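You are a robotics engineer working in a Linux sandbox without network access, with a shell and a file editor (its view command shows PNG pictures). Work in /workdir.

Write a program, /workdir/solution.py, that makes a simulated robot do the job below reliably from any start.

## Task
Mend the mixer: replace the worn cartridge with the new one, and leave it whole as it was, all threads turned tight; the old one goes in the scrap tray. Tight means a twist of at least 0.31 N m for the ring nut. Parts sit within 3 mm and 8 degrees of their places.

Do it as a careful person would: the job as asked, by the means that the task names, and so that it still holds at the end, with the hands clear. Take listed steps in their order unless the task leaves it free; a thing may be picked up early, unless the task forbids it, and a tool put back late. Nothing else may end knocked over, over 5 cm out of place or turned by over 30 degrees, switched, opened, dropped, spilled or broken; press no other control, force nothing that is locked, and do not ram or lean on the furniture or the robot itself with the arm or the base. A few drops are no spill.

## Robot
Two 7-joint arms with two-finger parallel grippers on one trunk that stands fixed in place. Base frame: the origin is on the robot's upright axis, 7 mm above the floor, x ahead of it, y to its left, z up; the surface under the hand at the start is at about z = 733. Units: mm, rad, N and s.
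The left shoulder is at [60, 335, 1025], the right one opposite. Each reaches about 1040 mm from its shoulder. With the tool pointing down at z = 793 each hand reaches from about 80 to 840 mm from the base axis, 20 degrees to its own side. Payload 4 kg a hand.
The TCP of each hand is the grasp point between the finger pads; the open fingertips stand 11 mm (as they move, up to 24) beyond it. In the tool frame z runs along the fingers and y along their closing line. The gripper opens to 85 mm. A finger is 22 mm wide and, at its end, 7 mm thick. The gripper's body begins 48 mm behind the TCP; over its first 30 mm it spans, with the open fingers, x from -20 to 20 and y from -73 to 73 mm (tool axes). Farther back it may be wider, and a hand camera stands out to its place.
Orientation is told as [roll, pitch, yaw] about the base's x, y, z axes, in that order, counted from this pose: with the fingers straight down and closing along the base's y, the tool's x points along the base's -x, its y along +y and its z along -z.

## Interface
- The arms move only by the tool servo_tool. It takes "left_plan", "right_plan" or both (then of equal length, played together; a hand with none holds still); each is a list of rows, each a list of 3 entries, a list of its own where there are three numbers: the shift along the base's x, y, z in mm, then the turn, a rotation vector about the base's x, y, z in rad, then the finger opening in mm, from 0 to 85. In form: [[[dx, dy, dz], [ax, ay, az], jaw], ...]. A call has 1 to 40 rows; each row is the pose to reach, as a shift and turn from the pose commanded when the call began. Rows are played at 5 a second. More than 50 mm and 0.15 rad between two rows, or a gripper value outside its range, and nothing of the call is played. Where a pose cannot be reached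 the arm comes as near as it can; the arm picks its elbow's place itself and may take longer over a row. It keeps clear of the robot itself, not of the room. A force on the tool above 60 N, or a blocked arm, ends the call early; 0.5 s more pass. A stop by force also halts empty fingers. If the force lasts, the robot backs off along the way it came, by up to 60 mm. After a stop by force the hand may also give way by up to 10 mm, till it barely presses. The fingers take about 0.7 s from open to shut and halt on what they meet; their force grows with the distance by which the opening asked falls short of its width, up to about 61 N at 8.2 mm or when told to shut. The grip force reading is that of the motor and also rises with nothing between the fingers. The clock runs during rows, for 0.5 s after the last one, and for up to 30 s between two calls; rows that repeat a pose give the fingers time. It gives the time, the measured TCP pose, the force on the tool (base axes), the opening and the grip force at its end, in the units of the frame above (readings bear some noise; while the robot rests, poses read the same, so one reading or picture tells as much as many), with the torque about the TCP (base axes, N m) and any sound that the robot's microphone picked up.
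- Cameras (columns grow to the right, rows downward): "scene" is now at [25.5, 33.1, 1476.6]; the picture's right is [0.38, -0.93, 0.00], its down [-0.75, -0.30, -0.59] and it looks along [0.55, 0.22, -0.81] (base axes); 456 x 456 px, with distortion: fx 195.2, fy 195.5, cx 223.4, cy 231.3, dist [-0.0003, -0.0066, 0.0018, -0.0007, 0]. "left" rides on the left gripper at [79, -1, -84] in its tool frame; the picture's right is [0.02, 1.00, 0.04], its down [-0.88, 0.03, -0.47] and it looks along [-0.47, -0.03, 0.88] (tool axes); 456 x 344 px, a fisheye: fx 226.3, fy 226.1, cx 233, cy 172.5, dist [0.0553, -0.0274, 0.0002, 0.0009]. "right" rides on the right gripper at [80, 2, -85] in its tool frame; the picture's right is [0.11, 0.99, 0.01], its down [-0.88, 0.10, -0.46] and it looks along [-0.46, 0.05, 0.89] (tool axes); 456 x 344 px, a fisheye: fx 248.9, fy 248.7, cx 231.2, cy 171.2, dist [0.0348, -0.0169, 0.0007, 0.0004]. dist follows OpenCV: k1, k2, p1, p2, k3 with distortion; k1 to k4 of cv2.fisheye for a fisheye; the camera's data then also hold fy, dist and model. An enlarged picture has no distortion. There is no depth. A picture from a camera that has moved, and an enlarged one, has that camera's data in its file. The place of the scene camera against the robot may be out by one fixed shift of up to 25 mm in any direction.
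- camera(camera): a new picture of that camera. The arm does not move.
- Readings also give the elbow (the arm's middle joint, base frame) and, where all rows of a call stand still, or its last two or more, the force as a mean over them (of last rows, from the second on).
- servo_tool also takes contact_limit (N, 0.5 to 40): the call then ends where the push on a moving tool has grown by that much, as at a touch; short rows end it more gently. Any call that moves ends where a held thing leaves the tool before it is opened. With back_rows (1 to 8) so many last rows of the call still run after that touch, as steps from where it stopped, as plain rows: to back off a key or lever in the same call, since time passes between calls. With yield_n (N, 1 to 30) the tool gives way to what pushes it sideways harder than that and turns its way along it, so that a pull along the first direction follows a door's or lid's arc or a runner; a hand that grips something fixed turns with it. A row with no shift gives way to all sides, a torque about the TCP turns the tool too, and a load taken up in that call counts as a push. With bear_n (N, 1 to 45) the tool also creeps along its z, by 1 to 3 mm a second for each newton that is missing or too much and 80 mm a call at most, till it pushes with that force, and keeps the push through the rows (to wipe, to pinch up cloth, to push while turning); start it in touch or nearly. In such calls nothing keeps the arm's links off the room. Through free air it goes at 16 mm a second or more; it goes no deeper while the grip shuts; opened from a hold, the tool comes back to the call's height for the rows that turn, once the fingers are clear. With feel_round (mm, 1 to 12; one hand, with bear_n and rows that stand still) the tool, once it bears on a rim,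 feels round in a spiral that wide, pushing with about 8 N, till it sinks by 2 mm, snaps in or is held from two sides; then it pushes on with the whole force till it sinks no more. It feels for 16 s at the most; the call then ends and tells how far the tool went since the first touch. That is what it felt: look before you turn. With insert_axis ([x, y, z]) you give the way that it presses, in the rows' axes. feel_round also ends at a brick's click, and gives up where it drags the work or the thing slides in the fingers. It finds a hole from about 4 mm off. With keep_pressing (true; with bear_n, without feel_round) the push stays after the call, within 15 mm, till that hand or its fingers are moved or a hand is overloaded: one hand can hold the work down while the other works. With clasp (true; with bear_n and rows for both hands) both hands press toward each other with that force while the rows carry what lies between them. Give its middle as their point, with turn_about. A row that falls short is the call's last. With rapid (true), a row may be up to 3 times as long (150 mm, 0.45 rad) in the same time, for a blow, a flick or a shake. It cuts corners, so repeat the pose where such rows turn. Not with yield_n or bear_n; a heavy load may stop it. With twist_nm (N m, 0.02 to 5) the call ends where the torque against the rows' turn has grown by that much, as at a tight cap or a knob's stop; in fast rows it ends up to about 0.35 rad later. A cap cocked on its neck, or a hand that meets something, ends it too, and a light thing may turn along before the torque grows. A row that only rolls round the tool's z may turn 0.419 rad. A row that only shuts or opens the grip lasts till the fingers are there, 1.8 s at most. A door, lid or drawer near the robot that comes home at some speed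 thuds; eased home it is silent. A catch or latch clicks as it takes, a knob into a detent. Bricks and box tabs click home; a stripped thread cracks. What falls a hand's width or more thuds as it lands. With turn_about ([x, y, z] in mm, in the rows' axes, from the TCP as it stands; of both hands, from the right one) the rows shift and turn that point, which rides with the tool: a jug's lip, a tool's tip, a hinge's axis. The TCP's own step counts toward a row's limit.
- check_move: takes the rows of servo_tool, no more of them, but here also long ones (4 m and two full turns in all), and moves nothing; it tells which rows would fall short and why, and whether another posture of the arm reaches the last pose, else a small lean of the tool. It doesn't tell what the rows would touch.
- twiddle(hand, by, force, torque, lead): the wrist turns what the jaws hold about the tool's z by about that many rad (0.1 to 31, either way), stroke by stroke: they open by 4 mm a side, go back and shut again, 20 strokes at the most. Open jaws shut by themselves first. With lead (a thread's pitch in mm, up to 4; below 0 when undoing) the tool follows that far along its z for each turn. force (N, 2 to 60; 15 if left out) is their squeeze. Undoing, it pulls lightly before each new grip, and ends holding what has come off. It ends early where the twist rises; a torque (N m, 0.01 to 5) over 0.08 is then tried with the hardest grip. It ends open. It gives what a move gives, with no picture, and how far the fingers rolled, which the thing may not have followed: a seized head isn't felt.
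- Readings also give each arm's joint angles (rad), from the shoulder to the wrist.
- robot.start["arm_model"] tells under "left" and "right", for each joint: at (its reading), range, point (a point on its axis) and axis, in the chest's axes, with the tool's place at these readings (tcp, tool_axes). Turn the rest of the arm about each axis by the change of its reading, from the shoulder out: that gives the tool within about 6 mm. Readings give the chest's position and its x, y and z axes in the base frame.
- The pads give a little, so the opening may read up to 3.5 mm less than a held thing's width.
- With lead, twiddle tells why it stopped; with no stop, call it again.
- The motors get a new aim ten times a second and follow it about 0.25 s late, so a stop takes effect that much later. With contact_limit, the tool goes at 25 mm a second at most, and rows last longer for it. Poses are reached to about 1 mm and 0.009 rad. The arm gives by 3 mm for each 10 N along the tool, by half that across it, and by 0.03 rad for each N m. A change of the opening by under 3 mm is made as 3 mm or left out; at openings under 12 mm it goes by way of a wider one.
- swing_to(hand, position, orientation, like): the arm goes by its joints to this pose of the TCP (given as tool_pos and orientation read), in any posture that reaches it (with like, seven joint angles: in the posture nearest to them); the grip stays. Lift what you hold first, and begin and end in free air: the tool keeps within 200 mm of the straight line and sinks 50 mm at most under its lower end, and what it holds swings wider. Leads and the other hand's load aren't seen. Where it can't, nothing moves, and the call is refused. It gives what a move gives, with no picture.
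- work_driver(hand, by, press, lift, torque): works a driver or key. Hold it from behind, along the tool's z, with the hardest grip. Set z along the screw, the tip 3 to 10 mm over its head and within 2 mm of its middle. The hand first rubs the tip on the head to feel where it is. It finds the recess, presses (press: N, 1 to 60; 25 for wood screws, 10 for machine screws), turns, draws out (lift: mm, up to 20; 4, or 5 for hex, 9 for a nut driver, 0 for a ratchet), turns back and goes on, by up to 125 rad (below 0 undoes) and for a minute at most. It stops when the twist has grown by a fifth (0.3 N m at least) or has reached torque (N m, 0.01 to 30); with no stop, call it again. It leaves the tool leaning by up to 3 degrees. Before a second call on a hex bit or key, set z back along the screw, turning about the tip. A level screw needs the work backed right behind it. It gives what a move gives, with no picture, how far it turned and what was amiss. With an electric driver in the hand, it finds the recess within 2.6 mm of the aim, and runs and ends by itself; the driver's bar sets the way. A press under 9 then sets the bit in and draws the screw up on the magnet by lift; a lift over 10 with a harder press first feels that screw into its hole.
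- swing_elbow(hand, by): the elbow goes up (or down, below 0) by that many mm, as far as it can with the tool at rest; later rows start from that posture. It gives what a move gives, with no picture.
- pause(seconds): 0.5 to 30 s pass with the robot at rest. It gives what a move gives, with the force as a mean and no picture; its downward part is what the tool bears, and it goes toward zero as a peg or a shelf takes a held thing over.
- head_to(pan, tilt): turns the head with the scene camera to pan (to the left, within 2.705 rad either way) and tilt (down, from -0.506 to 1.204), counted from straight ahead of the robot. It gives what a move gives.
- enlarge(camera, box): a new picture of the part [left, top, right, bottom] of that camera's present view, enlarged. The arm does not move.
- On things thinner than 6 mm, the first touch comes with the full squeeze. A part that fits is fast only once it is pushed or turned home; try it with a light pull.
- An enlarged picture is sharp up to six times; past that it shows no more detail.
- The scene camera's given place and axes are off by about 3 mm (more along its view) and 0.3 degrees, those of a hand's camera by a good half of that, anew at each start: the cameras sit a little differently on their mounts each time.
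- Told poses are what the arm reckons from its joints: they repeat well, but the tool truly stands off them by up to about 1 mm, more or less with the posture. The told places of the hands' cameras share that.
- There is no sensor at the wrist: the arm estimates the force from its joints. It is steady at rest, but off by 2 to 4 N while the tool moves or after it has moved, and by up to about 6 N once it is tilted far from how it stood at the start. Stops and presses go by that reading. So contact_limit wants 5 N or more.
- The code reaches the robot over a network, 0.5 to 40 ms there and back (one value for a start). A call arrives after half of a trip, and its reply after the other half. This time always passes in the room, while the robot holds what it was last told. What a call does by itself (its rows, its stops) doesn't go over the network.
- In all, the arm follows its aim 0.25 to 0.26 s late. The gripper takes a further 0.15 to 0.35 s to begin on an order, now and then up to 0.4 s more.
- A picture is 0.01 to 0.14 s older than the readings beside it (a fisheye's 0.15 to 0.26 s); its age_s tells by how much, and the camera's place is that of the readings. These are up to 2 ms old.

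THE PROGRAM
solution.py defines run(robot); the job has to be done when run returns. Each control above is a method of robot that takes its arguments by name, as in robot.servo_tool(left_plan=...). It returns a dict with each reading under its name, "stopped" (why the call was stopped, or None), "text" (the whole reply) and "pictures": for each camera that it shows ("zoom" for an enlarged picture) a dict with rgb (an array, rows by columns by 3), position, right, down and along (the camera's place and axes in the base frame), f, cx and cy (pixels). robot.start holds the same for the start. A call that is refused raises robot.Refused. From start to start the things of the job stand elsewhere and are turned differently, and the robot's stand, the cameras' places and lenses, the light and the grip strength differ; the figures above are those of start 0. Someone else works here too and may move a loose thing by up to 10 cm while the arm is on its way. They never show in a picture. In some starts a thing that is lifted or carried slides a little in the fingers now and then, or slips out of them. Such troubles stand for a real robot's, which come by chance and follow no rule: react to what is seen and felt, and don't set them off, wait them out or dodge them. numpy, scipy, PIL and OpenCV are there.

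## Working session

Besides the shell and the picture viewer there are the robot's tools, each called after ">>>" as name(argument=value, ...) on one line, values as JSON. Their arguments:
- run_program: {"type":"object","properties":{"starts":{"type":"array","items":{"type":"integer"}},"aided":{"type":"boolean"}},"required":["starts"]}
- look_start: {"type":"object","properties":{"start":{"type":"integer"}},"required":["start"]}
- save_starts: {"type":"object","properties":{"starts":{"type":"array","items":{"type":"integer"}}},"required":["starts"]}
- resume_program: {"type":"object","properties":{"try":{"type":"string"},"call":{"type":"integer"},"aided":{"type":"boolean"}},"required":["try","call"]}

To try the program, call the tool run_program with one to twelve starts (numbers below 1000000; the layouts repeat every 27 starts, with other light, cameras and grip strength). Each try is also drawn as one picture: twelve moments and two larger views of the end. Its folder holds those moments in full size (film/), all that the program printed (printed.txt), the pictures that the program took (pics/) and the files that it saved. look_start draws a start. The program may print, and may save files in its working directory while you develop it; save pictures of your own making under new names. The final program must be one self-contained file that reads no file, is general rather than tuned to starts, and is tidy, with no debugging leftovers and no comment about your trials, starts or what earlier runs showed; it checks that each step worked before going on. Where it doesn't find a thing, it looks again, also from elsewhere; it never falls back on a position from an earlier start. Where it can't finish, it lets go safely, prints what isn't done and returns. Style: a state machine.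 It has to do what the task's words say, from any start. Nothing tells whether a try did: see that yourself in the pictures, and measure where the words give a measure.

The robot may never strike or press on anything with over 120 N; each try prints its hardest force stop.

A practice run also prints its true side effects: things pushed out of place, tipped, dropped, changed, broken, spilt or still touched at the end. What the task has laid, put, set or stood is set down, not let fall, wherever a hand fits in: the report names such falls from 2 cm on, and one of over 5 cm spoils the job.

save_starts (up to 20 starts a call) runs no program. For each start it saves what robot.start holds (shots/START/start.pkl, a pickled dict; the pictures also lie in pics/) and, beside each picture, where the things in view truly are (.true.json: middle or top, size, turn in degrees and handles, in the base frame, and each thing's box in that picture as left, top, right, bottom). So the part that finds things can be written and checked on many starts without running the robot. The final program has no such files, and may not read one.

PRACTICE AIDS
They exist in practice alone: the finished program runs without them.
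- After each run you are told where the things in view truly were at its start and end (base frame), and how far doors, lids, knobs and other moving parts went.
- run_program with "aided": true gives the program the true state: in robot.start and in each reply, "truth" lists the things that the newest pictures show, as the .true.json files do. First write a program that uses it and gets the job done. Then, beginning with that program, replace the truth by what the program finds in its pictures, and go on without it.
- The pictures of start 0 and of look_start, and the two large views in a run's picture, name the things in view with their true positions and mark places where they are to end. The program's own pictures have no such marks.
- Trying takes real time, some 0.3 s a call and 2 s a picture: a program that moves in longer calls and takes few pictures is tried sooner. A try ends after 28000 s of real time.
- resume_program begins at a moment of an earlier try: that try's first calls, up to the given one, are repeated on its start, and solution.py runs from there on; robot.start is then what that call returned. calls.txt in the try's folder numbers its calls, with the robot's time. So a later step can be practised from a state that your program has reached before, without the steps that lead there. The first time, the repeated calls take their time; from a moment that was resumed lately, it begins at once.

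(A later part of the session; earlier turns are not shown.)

```bash
cd /workdir && cat dev/src/f_*.py dev/src/g_*.py
```

```text
# ---------------------------------------------------------------- what is seen on the table

class Bench:
    """What is known of the table and the things on it, and how pictures add to that."""

    CELL = 5
    LOW, HIGH = np.array([200, -1100]), np.array([1200, 1100])
    FAIR_FIT, GOOD_FIT = 0.3, 0.4

    def __init__(self):
        self.lever = Part("lever", LEVER, is_black, seat=120.3, hold=8, waist=51.4, foot=8,
                          lift=40, snug=12, tug=3, sag=0.049)
        self.ring = Part("stop ring", RING, is_red, seat=118.3, hold=6, waist=27.8, foot=2,
                         lift=40, snug=6.5, tug=3)
        self.dome = Part("dome cover", DOME, is_black, seat=95.4, hold=7.5, waist=51.6, foot=7.5,
                         lift=55, snug=7, tug=13)
        self.nut = Part("ring nut", NUT, is_brass, seat=97.6, hold=6, waist=45.6, foot=6,
                        lift=53, snug=7, tug=8)
        self.worn = Part("worn cartridge", CARTRIDGE, is_tan, seat=71.2, hold=41.5, waist=22.9,
                         foot=15, lift=46, snug=26, tug=18, push=50)
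        self.new = replace(self.worn, name="new cartridge", colour=is_blue, place=Place.UNKNOWN)
        self.parts = [self.lever, self.ring, self.dome, self.nut, self.worn, self.new]
        self.mixer = self.tray = None
        self.ruled_out = []         # places where a lost part only seemed to be
        self.size, self.level = 1.0, 733.0
        xs, ys = (np.arange(low, high, self.CELL) for low, high in zip(self.LOW, self.HIGH))
        self.cells = grid(xs, ys, [0]).reshape(len(xs), len(ys), 3)
        self.bare = np.zeros(self.cells.shape[:2])          # distance to the bare table's border
        self.back = np.full(self.cells.shape[:2], np.inf)   # distance to what stands behind

    def body(self, part, pose=None):
        return Body(part.shape, part.pose if pose is None else pose, self.size)

    def centre(self, part):
        return apply(part.pose, part.middle * self.size * UP)

    def seat(self, part):
        return self.mixer @ shift(z=part.seat * self.size)

    def seated(self, part):
        up = shift(z=part.middle)
        return self.body(part, self.seat(part) @ up @ turn(y=-part.sag) @ inv(up))

    def stack(self, but=None):
        """The mixer and the parts that are on it."""
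        if self.mixer is None:
            return []
        return [Body(MIXER, self.mixer, self.size)] + [
            self.seated(p) for p in self.parts if p.place is Place.MIXER and p is not but]

    def loose(self, but=None):
        return [self.tray] * (self.tray is not None) + [
            self.body(p) for p in self.parts
            if p.place in (Place.TABLE, Place.TRAY) and p is not but]

    def held(self):
        return [self.body(p) for p in self.parts if p.place is Place.HAND]

    def in_tray(self, part):
        floor = self.tray.pieces()[0]
        return floor.distance(np.append(self.centre(part)[:2], self.tray.pose[2, 3] + 2)) < -1

    def at(self, chart, points):
        index = np.rint((points[..., :2] - self.LOW) / self.CELL).astype(int)
        return chart[tuple(np.clip(index, 0, np.array(chart.shape) - 1).T)]

    def room(self, points, bodies):
        """Distance from each point to these bodies and to whatever leans at the table's back."""
        height = points[:, 2] - self.level
        back = self.at(self.back, points - np.outer(height, [0.25, 0, 0]))
        return np.min([np.maximum(back, height - 310), *(b.distance(points) for b in bodies)], 0)

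    # the survey

    def chart(self, views):
        """Maps the bare table, and what stands behind it, from wide views."""
        cells = self.cells + self.level * UP
        bare = np.any([view.sample(view.bare, cells) for view in views], 0)
        known = np.any([b.distance(cells) < 20 for b in self.stack() + self.loose()], 0)
        bulk = ndimage.distance_transform_edt(~(bare | known)) * self.CELL > 30
        bulk &= np.logical_or.accumulate(bare)
        self.bare = ndimage.distance_transform_edt(bare | known) * self.CELL
        self.back = ndimage.distance_transform_edt(~bulk) * self.CELL - 30

    def find_mixer(self, views):
        """Looks for a slim dark column and fits the mixer's shape there."""
        spots = grid(np.arange(350, 950, 6), np.arange(-800, 800, 6), [self.level])
        score = np.zeros(len(spots))
        for view in views:
            dark = is_black(*view.tones) & ~view.cover()
            aside = unit(np.cross(UP, spots - view.eye))
            for height, offset in grid(np.arange(20, 150, 25), [-45, -15, 0, 15, 45]):
                hits = view.sample(dark, spots + offset * aside + height * UP)
                score += hits * (1 if abs(offset) < 25 else -0.8)
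        for _ in range(3):
            spot = spots[np.argmax(score)]
            score[norm(spots - spot) < 50] = 0
            self.mixer = shift(*spot)
            column = [body.pieces()[0] for body in self.stack()]
            fit = Fit(views, column, self.mixer, [5, 5, 8, 0, 0, 0],
                      moves(around(16, 4), around(12, 4), around(16, 4)), 8)
            self.mixer = best_turn(views, Body(MIXER, fit.motion @ self.mixer), tolerance=6)
            fit = Fit(views, self.stack(), self.mixer, [5, 5, 8, 0, 0, 0.1], catch=8)
            self.mixer = fit.motion @ self.mixer
            if fit.support > 0.25:
                self.level = self.mixer[2, 3]
                return True
        self.mixer = None
        return False

    def patches(self, view, colour, height, area, but=()):
        """Patches of a colour and at least that area, laid at this height, likeliest first."""
        hiding = [*self.stack(), *self.held(), *but,
                  *(self.body(p) for p in self.parts if p.place is Place.TABLE)]
        label, count = ndimage.label(ndimage.binary_opening(
            colour(*view.tones) & ~view.cover(hiding)))
        ground = view.bare | view.cover(self.loose() + hiding)
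        found = []
        for patch in (label == k + 1 for k in range(count)):
            points = view.on_level(np.argwhere(patch)[:, ::-1], self.level + height)
            if np.sum(view.pixels_per_mm(points)**-2) > area:
                away = ndimage.distance_transform_edt(~patch)
                found.append((ground[(away > 5) & (away < 18)].mean(), points))
        return [points for share, points in sorted(found, key=first)[::-1] if share > 0.15]

    def find_tray(self, view):
        """Takes the largest red patch for the tray. True if all of it is in view."""
        boxes = [cv2.minAreaRect(patch[:, :2].astype(np.float32))
                 for patch in self.patches(view, is_red, 25, 1500)]
        boxes = [(min(sides), centre, sides, angle) for centre, sides, angle in boxes
                 if 45 < min(sides) and max(sides) < 230]
        if not boxes:
            return False
        _, centre, sides, angle = max(boxes)
        self.tray = Body(tray_shape(*sides), upright((*centre, self.level), math.radians(angle)))
        return min(sides) > 100 and max(sides) > 132

    def find_part(self, part, arm, view):
        """Looks closely at each patch of the part's colour."""
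        but = [Body(self.tray.shape, self.tray.pose, 1.05)] if part.colour is is_red else []
        for patch in self.patches(view, part.colour, min(part.middle, 17), part.radius**2, but)[:5]:
            spot = np.median(patch, 0)
            if (np.ptp(patch, axis=0).max() < 150 and not self.is_ruled_out(spot)
                    and self.see_stance(part, [arm.zoom(spot, 70)], spot) > self.FAIR_FIT
                    and not self.is_ruled_out(self.centre(part))):
                part.place = Place.TABLE
                return True
        return False

    def is_ruled_out(self, spot):
        return any(norm(spot - other) < 20 for other in self.ruled_out)

    # close looks

    def see_stance(self, part, views, spot):
        """Fits the part near this spot, whichever way up it is. Returns how well it fits."""
        def guess(tip, yaw):
            height = max(part.middle * abs(math.cos(tip)), part.radius * math.sin(tip))
            pivot = shift(*spot[:2], self.level + height * self.size + 5 * abs(math.sin(2 * tip)))
            stance = turn(z=yaw) @ turn(y=tip) @ shift(z=-part.middle * self.size)
            outline = Outline(views[:1], [core.moved(pivot @ stance)], pivot)
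            support, move = outline.best_move(3, wide)
            return support, pivot @ move, stance

        def attempt(pivot, stance):
            supports = []
            for view, spread in zip(views, ([5, 5, 5, 0.15, 0.15, 0.15], [2, 2, 2, 0.02, 0.02, 0.02])):
                fit = Fit([view], [core.moved(pivot @ stance)], pivot, spread, near, 2.5, others)
                pivot = fit.motion @ pivot
                supports.append(fit.support)
            askew = abs(math.sin(2 * tilt(pivot @ stance)))
            return np.mean(supports) - 0.05 * askew, pivot @ stance

        core, others = self.body(part, np.eye(4)).pieces()[0], self.stack() + self.loose(but=part)
        wide, near = moves(around(28, 2), around(28, 2)), moves(around(4, 1), around(4, 1))
        tips = np.arange(5 if part is self.ring else 9) * math.pi / 8   # the ring has no top side
        guesses = [guess(tip, yaw) for tip in tips for yaw
                   in np.linspace(0, math.tau, round(1 + 19 * math.sin(tip)), endpoint=False)]
        likeliest = [guesses[0], guesses[-1], *sorted(guesses[1:-1], key=first)[-8:]]
        support, pose = max((attempt(pivot, stance) for _, pivot, stance in likeliest), key=first)
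        part.pose = best_turn(views[-1:], self.body(part, pose), others) if part.keyed else pose
        return support

    def see_part(self, part, view, reach):
        """Fits a loose part near where it is thought to be. True if it is there."""
        others = self.stack() + self.loose(but=part)
        body, pivot = self.body(part), shift(*self.centre(part))
        fit = Fit([view], body.pieces()[:1], pivot, [3, 3, 3, 0, 0, 0.1 * part.fallen],
                  moves(around(reach, 1.2), around(reach, 1.2)), 2, others)
        body = body.moved(fit.motion)
        if part.keyed:
            body.pose = best_turn([view], body, others)
            fit = Fit([view], [body], fit.motion @ pivot, [1, 1, 1, 0, 0, 0.05], others=others)
            body = body.moved(fit.motion)
        if fit.support > self.GOOD_FIT:
            part.pose = body.pose
        return fit.support > self.GOOD_FIT

    def see_held(self, part, view, tool):
        """Fits the part in the fingers, where it may have slid or tilted. True if it is there."""
        axis, closing = part.pose[:3, 2], tool[:3, 1]
        across = unit(np.cross(closing, axis))
        pivot = frame(np.column_stack([across, np.cross(axis, across), axis]),
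                      apply(part.pose, part.hold * UP))
        squared = pivot @ turn(x=math.asin(closing @ axis))     # by the pads
        body = self.body(part).moved(squared @ inv(pivot))
        yaws = around(0.06, 0.03) if part.keyed else [0]
        fits = []
        for search in (moves(around(3, 1), [0], around(3, 1), around(0.06, 0.06), yaws),
                       moves(around(9, 1.5), [0], around(12, 1.5), around(0.42, 0.06))):
            fits.append(Fit([view], [body], squared,
                            [2, 0.5, 2, 0.004, 0.05, 0.08 * part.keyed], search, 2))
            if fits[-1].support > 0.65:
                break
        fit = max(fits, key=lambda fit: fit.support)
        if fit.support > self.GOOD_FIT:
            part.pose = fit.motion @ body.pose
        return fit.support > self.GOOD_FIT

    def see_mixer(self, view, but=None, reach=3):
        """Fits the mixer, leaving out a part that may not be in its seat."""
        others = self.held() + ([self.seated(but)] if but else [])
        top = shift(z=110 * self.size)
        pivot = self.mixer @ top
        fit = Fit([view], self.stack(but), pivot, [2, 2, 3, 0.004, 0.004, 0.02],
                  sightwise(view, pivot, reach), 2, others)
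        if fit.support < self.FAIR_FIT:
            raise Setback("the mixer is not seen where it should be")
        seen = fit.motion @ pivot
        self.mixer = upright(seen[:3, 3], heading(seen)) @ inv(top)

    def see_mounted(self, part, view):
        """Fits the part on the mixer, at any height over its seat. True if it is there."""
        self.see_mixer(view, but=part)
        body = self.seated(part)
        fit = Fit([view], [body], body.pose @ shift(z=part.hold),
                  [0.5, 0.5, 1, 0.02, 0.02, 0.05 * part.keyed],
                  moves(around(1, 1), around(1, 1), np.arange(-2, part.lift - 8),
                        yaw=around(0.15 * part.keyed, 0.03)), others=self.stack(but=part))
        if fit.support > self.GOOD_FIT:
            part.pose = fit.motion @ body.pose
        return fit.support > self.GOOD_FIT

    def see_seated(self, part, view):
        """True if the part is home, judged more strictly across the line of sight than along."""
        if not self.see_mounted(part, view):
            return False
        seated = self.seated(part).pose
        aside = np.cross(part.pose[:3, 3] - seated[:3, 3], unit(seated[:3, 3] - view.eye))
        return norm(aside) < 1.6 and close(part.pose, seated, 3.5, 0.12)

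    def measure_mixer(self, views):
        """Finds the size at which close views from two sides put the mixer in the same place."""
        rays = []
        for view in views:
            self.see_mixer(view, reach=15)
            self.mixer = best_turn([view], self.stack()[0], self.stack()[1:], 1.5)
            self.see_mixer(view)
            rays.append(apply(self.mixer, 135 * self.size * UP) - view.eye)
        spread = rays[0] - rays[1]
        growth = (views[1].eye - views[0].eye) @ spread / (spread @ spread)
        if abs(self.size * growth - 1) > 0.12:
            raise Setback("two views of the mixer disagree")
        self.size *= growth
        tops = [view.eye + growth * ray for view, ray in zip(views, rays)]
        self.mixer[:3, 3] = np.mean(tops, 0) - 135 * self.size * UP
        self.level = self.mixer[2, 3]


# ---------------------------------------------------------------- choosing grips, places and ways

def cheapest(options, surcharge):
    """Of (cost, *choice) options the one whose cost plus surcharge(*choice) is least.

    Returns that sum and the choice, or infinity and None.
    """
    best = math.inf, None
    for cost, *choice in sorted(options, key=first):
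        if cost >= best[0]:
            break
        best = min(best, (cost + surcharge(*choice), choice), key=first)
    return best


class Planner:
    """Picks tool poses that an arm reaches and that keep the hand clear of other things.

    A grip is the pose of the tool in the frame of the part that it holds.
    """

    PLAY = 16                       # by which the open fingers are wider than a part
    RELAY = 6.0                     # cost of putting a part down on the way and taking it anew

    def __init__(self, bench, arms):
        self.bench, self.arms = bench, arms

    @property
    def worker(self):
        """The arm that works at the mixer."""
        return self.nearest(self.bench.mixer[:3, 3])

    def nearest(self, point):
        return min(self.arms, key=lambda arm: norm(arm.shoulder - point))

    def opening(self, part):
        return round(part.width * self.bench.size + self.PLAY)

    def strain(self, arm, tool, part):
        """How awkward it is to come down on the part with this tool pose."""
        if not (arm.reaches(tool) and arm.reaches(shift(z=part.lift) @ tool)):
            return math.inf
        bench, skin = self.bench, hand_skin(self.opening(part))
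        if apply(tool, skin[skin[:, 2] < -18])[:, 2].min() < bench.level + 6:
            return math.inf
        at_mixer = norm(tool[:2, 3] - bench.mixer[:2, 3]) < 20
        points = np.concatenate([apply(tool, skin) + rise * UP for rise in (0, 30, 60)])
        points[:, 2] = np.maximum(points[:, 2], bench.level + 9)    # low floors do not count
        room = bench.room(points, bench.loose(but=part) + bench.stack() * (not at_mixer)).min()
        if room < 3:
            return math.inf
        return 15 / min(room, 25) - 0.6 + 2 * max(abs(arm.spin(tool)) - 2.15, 0)

    def grip(self, part, pose, yaw, lean, fallen=False):
        """The grip with the ends of the pads on the part, from above with that yaw and lean."""
        height, width = (part.foot, 2 * part.radius) if fallen else (part.hold, part.waist)
        point = apply(pose, height * self.bench.size * UP)
        point[2] += (11 - PAD_CORNER) * abs(math.sin(lean))
        depth = fingertip(width * self.bench.size) - PAD_CORNER
        return inv(pose) @ tool_pose(point, yaw, lean) @ shift(z=-depth)

    def grips(self, part, pose):
        """(cost, grip) of the ways to hold the part there; cheapest is upright, facing the key."""
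        fallen = tilt(pose) > FALLEN
        facing = heading(pose) if abs(pose[2, 2]) > 0.95 else math.atan2(pose[1, 2], pose[0, 2])
        for twist, lean in grid(TURNS, around(0.9, 0.15)):
            grip = self.grip(part, pose, facing + math.pi + twist, lean, fallen)
            lengthwise, crosswise, axial = np.abs(grip[:3, 1])
            on_handle = part is self.bench.lever and (crosswise if fallen else lengthwise) > 0.55
            over_top = fallen and grip[2, 2] < -0.1
            if axial < 0.15 and not on_handle and not over_top:
                yield 0.4 * abs(twist) + 8 * abs(lean), grip

    def goals(self, part, place):
        """(cost, pose) of the ways in which the part may end up in that place."""
        if place is Place.TRAY:
            middle = upright(apply(self.bench.tray.pose, 4 * UP), heading(part.pose))
            return [(0.05 * abs(angle), middle @ turn(z=angle)) for angle in TURNS]
        return [(2 * abs(angle), self.bench.seat(part) @ turn(z=angle))
                for angle in ([0] if part.keyed else TURNS)]

    def delivery(self, arm, grip, part, place):
        """Cost and [pose of the part] of putting it in that place with this arm and grip."""
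        key_hidden = part.keyed and abs(wrap(heading(grip) - math.pi)) > 0.9
        if place is Place.MIXER and (arm is not self.worker or key_hidden):
            return math.inf, None
        return cheapest(self.goals(part, place), lambda pose: self.strain(arm, pose @ grip, part))

    def handling(self, part, place, tug=0):
        """The best arm and grip for the part in that place, and for pulling on it that hard."""
        def surcharge(arm, grip):
            weakness = max(tug - arm.strength(pose @ grip), 0)
            return self.strain(arm, pose @ grip, part) + weakness

        pose = min(self.goals(part, place), key=first)[1]
        options = [(cost + (arm is not self.worker), arm, grip) for cost, grip
                   in self.grips(part, pose) for arm in self.arms
                   if arm is self.worker or place is not Place.MIXER]
        _, choice = cheapest(options, surcharge)
        if choice is None:
            raise Setback(f"no hand reaches the place of the {part.name} {place.value}")
        return choice

    def pick(self, part, place):
        """The best arm and grip for taking the part from the table toward that place."""
        def surcharge(arm, grip):
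            strain = self.strain(arm, part.pose @ grip, part)
            if strain == math.inf or part.fallen:
                return strain
            return strain + min(self.delivery(arm, grip, part, place)[0], self.RELAY)

        _, choice = cheapest([(cost + arm.resting, arm, grip) for cost, grip
                              in self.grips(part, part.pose) for arm in self.arms], surcharge)
        if choice is None:
            raise Setback(f"no hand gets at the {part.name}")
        return choice

    def parking(self, arm, grip, part, place):
        """A free pose on the table from which the held part can later go on to that place."""
        def surcharge(spot, angle):
            pose = upright(spot, heading(part.pose) + angle)
            if not (arm.reaches(pose @ grip) and next_arm.reaches(pose @ next_grip)):
                return math.inf
            points = apply(pose, skin)
            if bench.at(bench.bare, points).min() < 20 or bench.room(points, others).min() < 35:
                return math.inf
            return 3 * (self.strain(arm, pose @ grip, part)
                        + self.strain(next_arm, pose @ next_grip, part))

        bench = self.bench
        next_arm, next_grip = self.handling(part, place)
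        others, skin = bench.stack() + bench.loose(), bench.body(part, np.eye(4)).skin()
        spots = bench.cells[::4, ::4].reshape(-1, 3) + bench.level * UP
        spots = spots[(bench.at(bench.bare, spots) > 45) & (bench.room(spots, others) > 60)]
        costs = norm(spots[:, :2] - part.pose[:2, 3]) / 150
        for user in (arm, next_arm):
            costs += np.maximum(np.abs(norm(spots[:, :2] - user.shoulder[:2]) - 510) - 100, 0) / 40
        costs += np.maximum(130 - bench.at(bench.back, spots), 0) / 50
        _, choice = cheapest([(cost + 0.5 * abs(angle), spot, angle) for cost, spot
                              in zip(costs, spots) for angle in TURNS[1::2]], surcharge)
        if choice is None:
            raise Setback(f"there is no free place for the {part.name}")
        return upright(choice[0], heading(part.pose) + choice[1])

    def meeting(self, giver, held, part):
        """The part's pose at a hand-over, its top toward the other hand, and that hand's grip."""
        tool = (shift(480, 0, self.bench.level + 320) @ turn(x=giver.outward * math.pi / 2)
                @ tool_pose((0, 0, 0), math.pi))
        grips = [self.grip(part, np.eye(4), heading(held) + side * math.pi / 2, 0)
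                 for side in (-1, 1)]
        grip = max(grips, key=lambda grip: (tool @ inv(grip) @ held @ giver.mount)[2, 3])
        return tool @ inv(grip), grip

    def viewpoint(self, arm, point, side):
        """The lowest clear tool pose over the point with the camera on that side."""
        others = self.bench.stack() + self.bench.loose()
        for above in point + np.outer(np.arange(0, 400, 20), UP):
            tool = arm.drawn_in(tool_pose(above, arm.bearing(tool_pose(above)) + side * 1.7))
            if self.bench.room(apply(tool, hand_skin(85)), others).min() > 20:
                break
        return tool

    def stroke(self, arm, direction):
        """How far the hand at the nut can turn that way."""
        angle = 0.0
        while abs(angle) < 2.7:
            tool = turn_about(self.bench.mixer[:3, 3], angle + 0.2 * direction) @ arm.aim
            if self.strain(arm, tool, self.bench.nut) > 1.5 or arm.spin(tool) * direction > 1.9:
                break
            angle += 0.2 * direction
        return angle

    def route(self, arm, goal):
        """The lowest way to the goal on which the hand and its load pass over everything."""
        load = [apply(inv(arm.pose), body.skin()[::3]) for body in self.bench.held()]
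        skin = np.concatenate([hand_skin(round(max(arm.gap, arm.jaw))), *load])
        others = self.bench.stack() + self.bench.loose()
        for height in max(arm.aim[2, 3], goal[2, 3]) + np.arange(0, 400, 12):
            corners = arm.route(goal, height)
            poses = [between(a, b, share) for a, b in zip(corners, corners[1:-1])
                     for share in np.linspace(0, 1, 2 + int(np.dot(apart(a, b), [0.06, 6])))]
            points = np.concatenate([apply(pose, skin) for pose in poses])
            if self.bench.room(points, others).min() > 18:
                return corners
        raise Setback("there is no clear way")
```

```bash
cd /workdir && cat dev/src/h_*.py
```

```text
# ---------------------------------------------------------------- the job

class State(Enum):
    PREPARE = auto()
    SURVEY = auto()
    MEASURE = auto()
    CHOOSE = auto()
    TAKE_OFF = auto()
    UNSCREW = auto()
    PICK_UP = auto()
    LIFT = auto()
    HAND_OVER = auto()
    PARK = auto()
    SCRAP = auto()
    FIT = auto()
    SCREW = auto()
    SNAP = auto()
    LET_GO = auto()
    RECOVER = auto()
    FIND = auto()
    INSPECT = auto()
    GIVE_UP = auto()
    WITHDRAW = auto()
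    END = auto()


class Repair:
    """The state machine. Each state is the method of its name and returns the next state."""

    SETBACKS, ROUNDS = 10, 50       # borne in one errand
    PITCH = 1.5
    TIGHT, AMPLE = 0.36, 0.6        # twist that the ring nut must be felt to take, and that aimed at

    def __init__(self, robot):
        self.robot = robot
        self.arms = [Arm(robot, side) for side in ("left", "right")]
        self.bench = bench = Bench()
        self.planner = Planner(bench, self.arms)
        covers = [bench.lever, bench.ring, bench.dome, bench.nut]
        self.errands = [*((part, Place.TABLE) for part in covers), (bench.worn, Place.TRAY),
                        *((part, Place.MIXER) for part in [bench.new, *reversed(covers)])]
        self.grip = None
        self.surveyed = False
        self.setbacks = self.rounds = 0

    def run(self):
        state = State.PREPARE
        while state is not State.END:
            try:
                state = getattr(self, state.name.lower())()
            except (Setback, self.robot.Refused) as trouble:
                print(f"Setback in {state.name}: {trouble}")
                state = self.after_setback(state)
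        for part, place in self.errands:
            print(f"Not done: putting the {part.name} {place.value} (now {part.place.value}).")
        if not self.errands:
            print("The mixer is mended and the worn cartridge is in the scrap tray.")

    def after_setback(self, state):
        self.setbacks += 1
        if state in (State.GIVE_UP, State.WITHDRAW):
            return State.WITHDRAW if state is State.GIVE_UP else State.END
        if self.setbacks > self.SETBACKS:
            return State.GIVE_UP
        return State.RECOVER if self.surveyed else State.SURVEY

    @property
    def part(self):
        return self.errands[0][0]

    @property
    def home(self):
        """Where the present part is to be at the end."""
        return Place.TRAY if self.part is self.bench.worn else Place.MIXER

    @property
    def span(self):
        """The radius that a picture of the present part has to take in."""
        return 80 if self.part is self.bench.lever else 50

    @property
    def other_arm(self):
        return next(arm for arm in self.arms if arm is not self.arm)

    def errand_done(self):
        part, place = self.errands.pop(0)
        print(f"The {part.name} is {place.value}.")
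        self.setbacks = self.rounds = 0
        return State.CHOOSE

    # states

    def prepare(self):
        for arm in self.arms:
            if arm.gap < 84:
                arm.set_jaw(85)
            arm.calibrate()
        for arm in self.arms:
            arm.move(tool_pose((470, arm.pose[1, 3], 1100), heading(arm.pose), 0.4))
        return State.SURVEY

    def survey(self):
        bench, views, tray_seen = self.bench, [], False
        for _, view in self.lookouts():
            views.append(view)
            if len(views) > 1 and bench.find_mixer(views):
                break
        else:
            raise Setback("the mixer is not found")
        for arm, view in self.lookouts():
            views.append(view)
            tray_seen = tray_seen or bench.find_tray(view)
            if bench.new.place is Place.UNKNOWN:
                bench.find_part(bench.new, arm, view)
            if tray_seen and bench.new.place is Place.TABLE:
                bench.chart(views)
                return State.MEASURE
        raise Setback(f"the {'new cartridge' if tray_seen else 'scrap tray'} is not found")

    def measure(self):
        self.bench.measure_mixer(self.side_views(apply(self.bench.mixer, 100 * UP), 100, 90))
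        self.surveyed = True
        return State.CHOOSE

    def choose(self):
        if not self.errands:
            return State.WITHDRAW
        self.rounds += 1
        if self.rounds > self.ROUNDS:
            return State.GIVE_UP
        if self.part.place is Place.MIXER:
            return State.TAKE_OFF
        if self.part.place is Place.UNKNOWN:
            return State.FIND
        if self.part.place is self.errands[0][1]:
            return self.errand_done()
        if self.part.place is Place.TABLE:
            return State.PICK_UP
        if self.part.fallen:
            return State.HAND_OVER
        if self.errands[0][1] is Place.TABLE or not self.deliverable():
            return State.PARK
        return State.SCRAP if self.home is Place.TRAY else State.FIT

    def take_off(self):
        bench, part = self.bench, self.part
        arm, grip = self.planner.handling(part, Place.MIXER, part.tug * (1 + self.setbacks / 2))
        self.travel(arm, shift(z=part.lift) @ bench.seat(part) @ grip, self.planner.opening(part))
        if not bench.see_mounted(part, self.mixer_view()):
            raise Setback(f"the {part.name} is not seen on the mixer")
        tool = upright(part.pose[:3, 3], heading(part.pose)) @ grip
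        self.descend(tool)
        self.grasp(arm, part.width)
        self.grip = inv(part.pose) @ tool
        return State.UNSCREW if part is bench.nut else State.LIFT

    def unscrew(self):
        """Turns the nut back under a light pull until it follows that pull."""
        arm, height, turned = self.arm, self.arm.aim[2, 3], 0.0
        while turned < 8 * math.tau:
            angle = self.planner.stroke(arm, 1)
            before = arm.pose[2, 3]
            if angle and arm.revolve(self.bench.mixer[:3, 3], angle, rise=4.5):
                raise Setback("the ring nut does not turn")
            if arm.pose[2, 3] - before > 2.5:
                arm.slide(shift(z=8) @ arm.aim, 3, contact_limit=Arm.TOUCH)
                if arm.pose[2, 3] - before > 9:
                    return State.LIFT
            turned += max(angle, 0.5)
            self.regrip(-1, height + min(self.PITCH * turned / math.tau, 5))
        raise Setback("the ring nut does not come off")

    def pick_up(self):
        """Hovers and looks until the part is seen right under the hand, then takes it."""
        part = self.part
        for looks in range(6):
            arm, grip = self.planner.pick(part, self.home)
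            hover = shift(z=part.lift) @ part.pose @ grip
            if looks and close(arm.aim, hover, 8, 0.35):
                break
            self.travel(arm, hover, self.planner.opening(part))
            self.see_loose(12)
        else:
            raise Setback(f"the {part.name} is not seen the same way twice")
        tool = part.pose @ grip
        for height in (0.6 * part.lift, 0):
            self.descend(shift(z=height) @ tool)
            self.see_loose(2)
        self.grasp(arm, part.width)
        self.grip = inv(part.pose) @ tool
        return State.LIFT

    def lift(self):
        arm, part = self.arm, self.part
        goal = shift(z=part.lift) @ arm.aim
        for _ in range(3):
            if not arm.slide(goal, 6) or not self.holding():
                break
            arm.lower_elbow()
        else:
            raise Setback(f"the {part.name} does not come up")
        part.place = Place.HAND
        self.feel_load()
        self.see_load(self.part_view())
        return State.CHOOSE

    def hand_over(self):
        """Rights a part that was picked up lying: the other hand takes it from its top side."""
        giver, taker, part = self.arm, self.other_arm, self.part
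        pose, grip = self.planner.meeting(giver, self.grip, part)
        self.retire(giver)
        try:
            taker.set_jaw(85)
            taker.swing(pose @ grip @ shift(z=-140))
            giver.swing(pose @ self.grip)
            self.feel_load()
            taker.move(part.pose @ grip @ shift(z=-50))
            self.bench.see_part(part, taker.zoom(self.bench.centre(part), self.span), 4)
            taker.slide(part.pose @ grip, 5, contact_limit=12)
            self.grasp(taker, part.waist)
            self.arm, self.grip = taker, grip
        finally:
            empty = self.other_arm
            empty.set_jaw(85)
            if not empty.resting:
                empty.slide(empty.aim @ shift(z=-140), 20)
            self.retire(empty)
            self.retire(self.arm)
        self.feel_load()
        return State.PARK

    def park(self):
        self.set_down(self.planner.parking(self.arm, self.grip, self.part, self.home))
        return State.CHOOSE

    def scrap(self):
        bench, part = self.bench, self.part
        self.see_tray(self.destination() @ self.grip)
        self.set_down(self.destination())
        self.see_tray(part.pose @ self.grip)
        if not bench.in_tray(part):
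            raise Setback(f"the {part.name} is not seen in the scrap tray")
        part.place = Place.TRAY
        return self.errand_done()

    def fit(self):
        bench, arm, part = self.bench, self.arm, self.part
        for _ in range(4):
            hover = shift(z=part.lift) @ self.destination() @ self.grip
            self.travel(arm, hover)
            view = self.mixer_view()
            self.see_load(view)
            bench.see_mixer(view)
            goal = self.destination() @ self.grip
            if close(shift(z=part.lift) @ goal, hover, 3, 0.1):
                break
        arm.move(shift(z=part.lift - 5) @ goal)
        arm.heard = ""
        short = self.press(goal, Arm.TOUCH)
        if short > part.snug:
            arm.slide(arm.aim, 1, bear_n=10, feel_round=3)
            arm.aim = arm.pose
            goal[:2, 3] = arm.pose[:2, 3]
            short = self.press(goal, Arm.TOUCH)
        if short > part.snug:
            raise Setback(f"the {part.name} catches {short:.0f} mm over its seat")
        if part is bench.nut:
            return State.SCREW
        arm.bear_down(part.push, goal[2, 3] - 4)
        return State.SNAP if part is bench.dome and "snap" not in arm.heard else State.LET_GO

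    def screw(self):
        """Runs the nut down under a light push, stroke by stroke, until it is tight."""
        arm, centre = self.arm, self.bench.mixer[:3, 3]
        home = (self.bench.seat(self.part) @ self.grip)[2, 3]
        height, turned, stops = arm.pose[2, 3], 0.0, 0
        self.part.place = Place.MIXER
        arm.slide(shift(z=-2) @ arm.aim, 2)
        while turned < 8 * math.tau:
            angle = self.planner.stroke(arm, -1)
            stopped = angle and arm.revolve(centre, angle, rise=-2, twist_nm=self.TIGHT)
            stops = stops + 1 if stopped else 0
            if (stopped or arm.twist > self.TIGHT) and (self.tighten() or stops > 3):
                return State.LET_GO
            turned += max(-angle, 0.5)
            self.regrip(1, max(height - self.PITCH * turned / math.tau, home))
        raise Setback("the ring nut does not come tight")

    def snap(self):
        """Presses the dome home with the fingertips on its top, where they cannot slip."""
        arm, held = self.arm, self.arm.aim
        self.release(Place.MIXER)
        arm.set_jaw(30 * self.bench.size)
        self.press(shift(z=18) @ held, Arm.TOUCH)
        arm.bear_down(50, held[2, 3] + 10)
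        if "snap" not in arm.heard and self.setbacks < 2:
            raise Setback(f"the {self.part.name} does not snap home")
        return State.LET_GO

    def let_go(self):
        self.release(Place.MIXER)
        if not self.bench.see_seated(self.part, self.mixer_view()):
            raise Setback(f"the {self.part.name} is not seen in its seat")
        return self.errand_done()

    def recover(self):
        if self.part.place is Place.HAND:
            self.part.pose = self.arm.pose @ inv(self.grip)
            if self.holding():
                self.rise()
                return State.CHOOSE if self.setbacks % 3 or self.part.fallen else State.PARK
        self.release(Place.UNKNOWN)
        return State.FIND

    def find(self):
        bench, part = self.bench, self.part
        last = bench.mixer if part.pose is None else part.pose
        if norm(last[:2, 3] - bench.mixer[:2, 3]) < 50:
            arm, grip = self.planner.handling(part, Place.MIXER)
            self.travel(arm, shift(z=part.lift) @ bench.seat(part) @ grip, 85)
            if bench.see_mounted(part, self.mixer_view()):
                part.place = Place.MIXER
                return State.CHOOSE
        for arm, view in self.lookouts(last[:2, 3]):
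            if bench.find_part(part, arm, view):
                return State.INSPECT
        part.pose = None
        bench.ruled_out.clear()
        raise Setback(f"the {part.name} is not found")

    def inspect(self):
        """Makes sure, from close by, which way up a part lies that has been found again."""
        bench, spot = self.bench, self.bench.centre(self.part)
        views = self.side_views(spot, 70, self.span)
        if bench.see_stance(self.part, views, spot) < bench.GOOD_FIT:
            bench.ruled_out.append(spot)
            raise Setback(f"the {self.part.name} is not seen from close by")
        bench.ruled_out.clear()
        return State.CHOOSE

    def give_up(self):
        if self.part.place is Place.HAND and self.holding():
            self.rise()
            self.park()
        elif self.arm.jaw == 0:
            self.release(self.part.place)
        return State.WITHDRAW

    def withdraw(self):
        self.retire(self.arm)
        return State.END

    # what the states share

    def retire(self, arm):
        if not arm.resting:
            lack = self.bench.level + 375 - arm.aim[2, 3]
            if lack > 40:
                arm.move(arm.drawn_in(shift(z=lack) @ arm.aim))
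            arm.rest()

    def travel(self, arm, goal, opening=None):
        """Takes this arm to the goal, with the other one out of its way."""
        self.arm = arm
        if not any(each.resting for each in self.arms):
            self.retire(arm)
        self.retire(self.other_arm)
        arm.jaw = arm.jaw if opening is None else opening
        corners = [goal] if close(arm.aim, goal, 15, 0.3) else self.planner.route(arm, goal)
        if len(corners) > 1 and not arm.can_follow(corners):
            self.retire(arm)
            self.feel_load()
            corners = self.planner.route(arm, goal)
            if not arm.can_follow(corners):
                arm.refused.append(goal)
                raise Setback("the arm cannot follow the way")
        arm.resting = False
        for corner in corners:
            if not close(arm.aim, corner, 0.5, 0.005):
                arm.move(corner)
                self.feel_load()

    def lookouts(self, near=None):
        """Wide views, and the arm of each: from where the hands are or near, then from all over."""
        spots = list(grid([500, 700], [0, 280, -280, 560, -560]))
        if near is None:
            yield from ((arm, arm.view()) for arm in reversed(self.arms))
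        else:
            spots = [near, *sorted(spots, key=lambda spot: norm(spot - near))]
        for x, y in spots:
            arm = self.arm if y * self.arm.outward > -100 else self.arms[int(y < 0)]
            tool = tool_pose((x, y, self.bench.level + 340))
            yaw = arm.bearing(tool) + (1.5 if self.setbacks % 4 < 2 else -1.5)
            self.travel(arm, arm.drawn_in(tool_pose(tool[:3, 3], yaw)), 85)
            yield arm, arm.view()

    def side_views(self, point, height, radius):
        """Close views of the point from two sides, with the hand at least that high over it."""
        arm, views = self.planner.nearest(point), []
        for side in (-1, 1):
            self.travel(arm, self.planner.viewpoint(arm, point + height * UP, side), 85)
            views.append(arm.zoom(point, radius))
        return views

    def mixer_view(self):
        part = self.part
        height = max(part.seat + part.hold, 105) + 18 * (part.place is Place.HAND)
        return self.arm.zoom(apply(self.bench.mixer, height * self.bench.size * UP), 58)

    def part_view(self):
        return self.arm.zoom(self.bench.centre(self.part), self.span)

    def deliverable(self):
        return self.planner.delivery(self.arm, self.grip, self.part, self.home)[0] < math.inf

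    def destination(self):
        """The pose in which the held part can be brought home as it is gripped."""
        _, choice = self.planner.delivery(self.arm, self.grip, self.part, self.home)
        if choice is None:
            raise Setback(f"the {self.part.name} cannot be put {self.home.value} as it is held")
        return choice[0]

    def holding(self):
        return self.arm.jaw == 0 and self.arm.gap > 0.3 * self.part.width

    def feel_load(self):
        """Keeps the pose of a held part up to date, and checks that it is still held."""
        if self.errands and self.part.place is Place.HAND:
            self.part.pose = self.arm.pose @ inv(self.grip)
            if not self.holding():
                raise Setback(f"the {self.part.name} slipped out of the fingers")

    def see_load(self, view):
        if not self.bench.see_held(self.part, view, self.arm.pose):
            raise Setback(f"the {self.part.name} is not seen in the fingers")
        self.grip = inv(self.part.pose) @ self.arm.pose

    def see_loose(self, reach):
        if not self.bench.see_part(self.part, self.part_view(), reach):
            raise Setback(f"the {self.part.name} is not seen where it should be")

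    def see_tray(self, tool):
        """Looks at the tray from over this tool pose in it."""
        self.travel(self.arm, self.arm.drawn_in(tool @ shift(-55, 0, -125)))
        if not self.bench.find_tray(self.arm.view()):
            raise Setback("the scrap tray is not seen where it was")

    def descend(self, tool):
        arm = self.arm
        arm.move(shift(z=arm.aim[2, 3] - tool[2, 3] - 5) @ tool)
        if arm.slide(tool, 5, contact_limit=10) and not close(arm.pose, tool, 3, 0.1):
            raise Setback(f"the fingers meet something over the {self.part.name}")

    def grasp(self, arm, width):
        arm.set_jaw(0)
        if not -3 < arm.gap - width * self.bench.size < 2 + 2 * self.part.fallen:
            raise Setback(f"the fingers miss the {self.part.name}")

    def regrip(self, direction, height):
        """Lets the nut go, turns the hand back that way and grips again at this height."""
        arm = self.arm
        arm.slide(shift(z=height - arm.aim[2, 3]) @ arm.aim, 5)
        arm.set_jaw(self.part.width * self.bench.size + 12)
        angle = self.planner.stroke(arm, direction)
        if angle:
            arm.revolve(self.bench.mixer[:3, 3], angle, step=0.3, rapid=True)
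        self.grasp(arm, self.part.width)

    def tighten(self):
        """Turns the nut on in small steps, reading the twist at rest. True if it is tight."""
        twists = []
        for _ in range(14):
            self.arm.revolve(self.bench.mixer[:3, 3], -0.035, rest=2)
            twists.append(self.arm.twist)
            peak = np.mean(sorted(twists)[-3:])     # pads that slip give an uneven twist
            if len(twists) >= 3 and not 0.15 < peak < self.AMPLE:
                break
        if peak > self.TIGHT:
            print(f"The ring nut has taken a twist of {peak:.2f} N m.")
        return peak > self.TIGHT

    def press(self, goal, force):
        """Pushes down toward the goal up to that force. Returns how far over it the hand stays."""
        self.arm.slide(shift(z=-2 - 0.7 * force) @ goal, 4, contact_limit=force)
        short = self.arm.pose[2, 3] - goal[2, 3]
        if self.arm.pose[2, 3] - self.arm.aim[2, 3] > 1:
            self.arm.slide(shift(z=short) @ goal, 5)
        self.feel_load()
        return short

    def rise(self):
        """Lifts the hand clear of where it worked."""
        arm = self.arm
        if arm.aim[2, 3] < self.bench.level + 220:
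            arm.slide(arm.drawn_in(shift(z=self.part.lift) @ arm.aim), 10)
            self.feel_load()

    def release(self, place):
        self.arm.set_jaw(max(self.planner.opening(self.part), self.arm.gap + 8 * self.holding()))
        self.part.place = place
        self.rise()

    def set_down(self, pose):
        arm, part = self.arm, self.part
        self.travel(arm, shift(z=25) @ pose @ self.grip)
        self.see_load(self.part_view())
        goal = pose @ self.grip
        arm.move(shift(z=10) @ goal)
        if self.press(goal, Arm.TOUCH) > 7 and self.press(goal, Arm.TOUCH) > 7:
            raise Setback(f"something is in the way of the {part.name}")
        self.release(Place.TABLE)
        self.see_loose(12)


def run(robot):
    Repair(robot).run()
```

```bash
cd /workdir && cat dev/debug.py dev/drop.py ed.py story.py lg.sh; ls runs | tail -30
```

```text
# ======== development only ========
import builtins, pickle, time, traceback, sys
np.set_printoptions(precision=2, suppress=True, linewidth=200)
def log(*a):
    with open('log.txt', 'a') as f: builtins.print(*a, file=f)
def print(*a):
    log('PRINT', *a)
    m = str(a[0])[:90]
    if m.startswith('Not done'):
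        if 'nd' in SEEN: return
        SEEN['nd'] = 1
    if 'mended' in m or m.startswith('Not done'): builtins.print('mended' if 'mended' in m else m[:50])
    SEEN[m] = 1
SEEN = {}
class Spy:
    def __init__(s, robot): s._r = robot; s.start = robot.start; s.Refused = robot.Refused; s.n = 0; s.t = 0
    def __getattr__(s, name):
        def call(**kw):
            s.n += 1
            r = getattr(s._r, name)(**kw)
            side = kw.get('hand') or ('left' if 'left_plan' in kw else 'right')
            if name in ('servo_tool', 'swing_to', 'swing_elbow', 'pause'):
                s.t = r['time_s']
                plan = kw.get(side + '_plan')
                opts = {k: v for k, v in kw.items() if k in ('contact_limit', 'twist_nm', 'bear_n', 'feel_round')}
                extra = {k: str(v)[:90] for k, v in r.items() if not k.startswith(('left_', 'right_', 'chest', 'head', 'stopped')) and 'joints allow' not in k and k not in ('text', 'pictures', 'truth', 'time_s')}
                f = lambda v, n=1: ' '.join(f'{x:.{n}f}' for x in v)
                log(f' #{s.n} {name[:5]} {side[0]} t{s.t}', f'{len(plan)}x[{f(plan[-1][0])}|{f(plan[-1][1], 2)}|{plan[-1][2]:.0f}]' if plan else '', opts or '', '->', f(r[side + '_tool_pos']), '|', f(r[side + '_orientation'], 3), 'F', f(r[side + '_wrist_force']), 'Tz', r[side + '_torque'][2], 'gap', r[side + '_finger_gap'], 'q', f(r[side + '_joint angles']), ('STOP ' + r['stopped'][:60]) if r['stopped'] else '', extra or '')
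            elif name == 'check_move':
                if 'short' in r['text']: log(f' #{s.n} check', r['text'])
            else: log(f' #{s.n}', name)
            for x in r.get('truth') or []:
                if 'centre' in x:
                    key = (x['centre'], x['yaw'], x['tilt'], x['foot_top_z'])
                    if SEEN.get(x['name']) != key: SEEN[x['name']] = key; log('      T', x['name'], *key)
            return r
        return call
VIEWS = []
_view = View.__init__
def _vinit(s, picture, *a, **k):
    _view(s, picture, *a, **k); s.n = SPY.n
View.__init__ = _vinit
_fit = Fit.__init__
def _finit(s, views, bodies, pivot, spread, search=None, catch=1.5, others=()):
    t = time.process_time(); _fit(s, views, bodies, pivot, spread, search, catch, others)
    if sys._getframe(1).f_code.co_name in ('attempt', '<genexpr>'): return
    who = sys._getframe(1).f_code.co_name; d = inv(pivot) @ s.motion @ pivot
    log(f'    fit {who} sup {s.support:.2f} d', d[:3, 3], 'deg', np.degrees(turn_between(np.eye(4), d)), 'at', (s.motion @ bodies[0].pose)[:3, 3], f'yaw {math.degrees(heading(s.motion @ bodies[0].pose)):.1f} cpu {time.process_time() - t:.1f}')
    v = views[-1]
    if not hasattr(v, 'im'): v.im = (255 * (v.rgb[..., ::-1] / 255) ** 0.7).astype(np.uint8).copy()
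    for _, P, n, sc in Outline([v], [b.moved(s.motion) for b in bodies], np.eye(4), others).samples:
        uv = v.project(P); way, w = v.match(uv, n)
        for p, d in zip(uv, norm(way)):
            cv2.circle(v.im, tuple(np.rint(p * 8).astype(int).tolist()), 8, (0, 255, 0) if d < max(1.5, 0.35 * sc) else (0, 0, 255), -1, cv2.LINE_AA, 3)
    v.k = getattr(v, 'k', 0) + 1
    cv2.putText(v.im, f'{v.n} {who} {s.support:.2f}', (3, 14 + 14 * v.k), 0, 0.45, (255, 0, 255), 1)
    cv2.imwrite(f'fit_{v.n:03d}.jpg', v.im)
Fit.__init__ = _finit
def _wrap(name):
    f = getattr(Repair, name)
    def g(s):
        log(f'== {name} {s.part.name if s.errands else ""} call {SPY.n} t {SPY.t} cpu {time.process_time():.0f} size {s.bench.size:.4f} level {s.bench.level:.1f}')
        return f(s)
    setattr(Repair, name, g)
for _s in State:
    if _s is not State.END: _wrap(_s.name.lower())
def run(robot):
    global SPY
    SPY = Spy(robot); t = time.time()
    try: Repair(SPY).run()
    except Exception: log(traceback.format_exc()); builtins.print(traceback.format_exc()[-500:])
    log('real', time.time() - t, 'cpu', time.process_time())

# ==== dev only: let parts fall on purpose, to practise the recovery ====
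import random
DROPPED = {}
def _drop_wrap(name):
    f = getattr(Repair, name)
    def g(s):
        rng = DROPPED.setdefault('rng', random.Random(int(s.bench.level * 1e4) + SEED))
        part, arm = s.part, s.arm
        if part.name not in DROPPED and part.name.split()[-1] in WHICH:
            DROPPED[part.name] = 1
            if name == 'park': goal = shift(z=25) @ s.planner.parking(arm, s.grip, part, s.home) @ s.grip
            else: goal = shift(z=part.lift) @ s.destination() @ s.grip
            c = s.planner.route(arm, goal)
            arm.move(c[0])
            p = between(c[0], c[1], rng.uniform(*SHARE))
            if rng.random() < TILT:
                arm.move(shift(z=40) @ arm.aim)
                p = arm.drawn_in(shift(z=40) @ p); b = arm.bearing(p); a = rng.uniform(0.3, 0.8)
                p = frame((turn(a * math.sin(b), -a * math.cos(b), 0) @ tool_pose(p[:3, 3], heading(p)))[:3, :3], p[:3, 3])
            arm.move(p); log('DROP', part.name)
            arm.set_jaw(85); arm.set_jaw(85); log('DROPPED', part.name); arm.jaw = 0; arm.gap = 0
            s.feel_load()
        return f(s)
    setattr(Repair, name, g)
for _n in ('park', 'scrap', 'fit'): _drop_wrap(_n)
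import glob
def sub(letter, old, new, count=1):
    f=glob.glob(f'/workdir/dev/src/{letter}_*.py')[0]; s=open(f).read()
    assert s.count(old)>=1 and (count==0 or s.count(old)==count), (letter, s.count(old), old[:60])
    open(f,'w').write(s.replace(old,new))
def method(letter, name, new):
    """Replace a whole method (4-space indent) by new text."""
    import re
    f=glob.glob(f'/workdir/dev/src/{letter}_*.py')[0]; s=open(f).read()
    m=re.search(r'^    def '+name+r'\(.*?\n(?=\n+(?:    (?:def|@|#)|\S|\Z))', s, re.S|re.M)
    assert m, name
    open(f,'w').write(s[:m.start()]+new.lstrip('\n')+s[m.end():] if new else s[:m.start()]+s[m.end()+1:])
import sys,re,glob
# compact story of a run: drops with true landing, states, setbacks
for run in sys.argv[1:]:
  for d in sorted(glob.glob(f'/workdir/runs/{run}*')):
    L=open(d+'/log.txt').read().split('\n'); T={}; out=[]; last=None
    for l in L:
        m=re.match(r' +T (.*?) \[(.*?)\] (\S+) (\S+)',l)
        if m: T[m.group(1).replace('mixer ','')]=(m.group(2).replace('.0','').replace(' ',''),m.group(4))
        m=re.match(r'== (\w+) (.*) call (\d+)',l)
        if m:
            st,part,c=m.groups()
            if st=='inspect': out.append(f'insp@{c}{T.get(part)}'.replace("'",''))
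            elif st=='hand_over': out.append(f'HAND@{c}')
            elif st=='nudge': out.append(f'NUDGE@{c}')
        if l.startswith('DROPPED'): out.append('\n  DROP '+l[8:]+str(T.get(l[8:])).replace("'",''))
        if l.startswith('PRINT Setback'):
            t=l[17:].replace('the ','').replace(part,'~')[:58]
            if 'RECOVER' in t or 'slipped' not in t: out.append('"' if t==last else f'[{t}@{c}]')
            last=t
        if l.startswith('PRINT The') and 'twist' in l: out.append('Tz'+l[-9:-5])
        if 'Traceback' in l: out.append('CRASH')
    print(d.split('/')[-1],' '.join(out))
#!/bin/bash
# usage: lg.sh run-dir [T]
f=$(echo /workdir/runs/$1)
f=$(find $f -name log.txt | head -1)
if [ "$2" = T ]; then cat $f; else grep -v "      T" $f; fi | sed 's/ q .*\(STOP\|{\)/ \1/; s/ q [-0-9. ]*$//; s/servo //' | cut -c1-210
017_start2
017_start3
017_start4
017_start5
017_start6
017_start7
017_start8
018_start5
019_start5
020_start0
020_start1
020_start10
020_start11
020_start12
020_start13
020_start2
020_start3
020_start4
020_start5
020_start6
020_start8
021_start1
022_start1
023_start1
024_start0
024_start1
024_start2
024_start3
024_start4
024_start6
```

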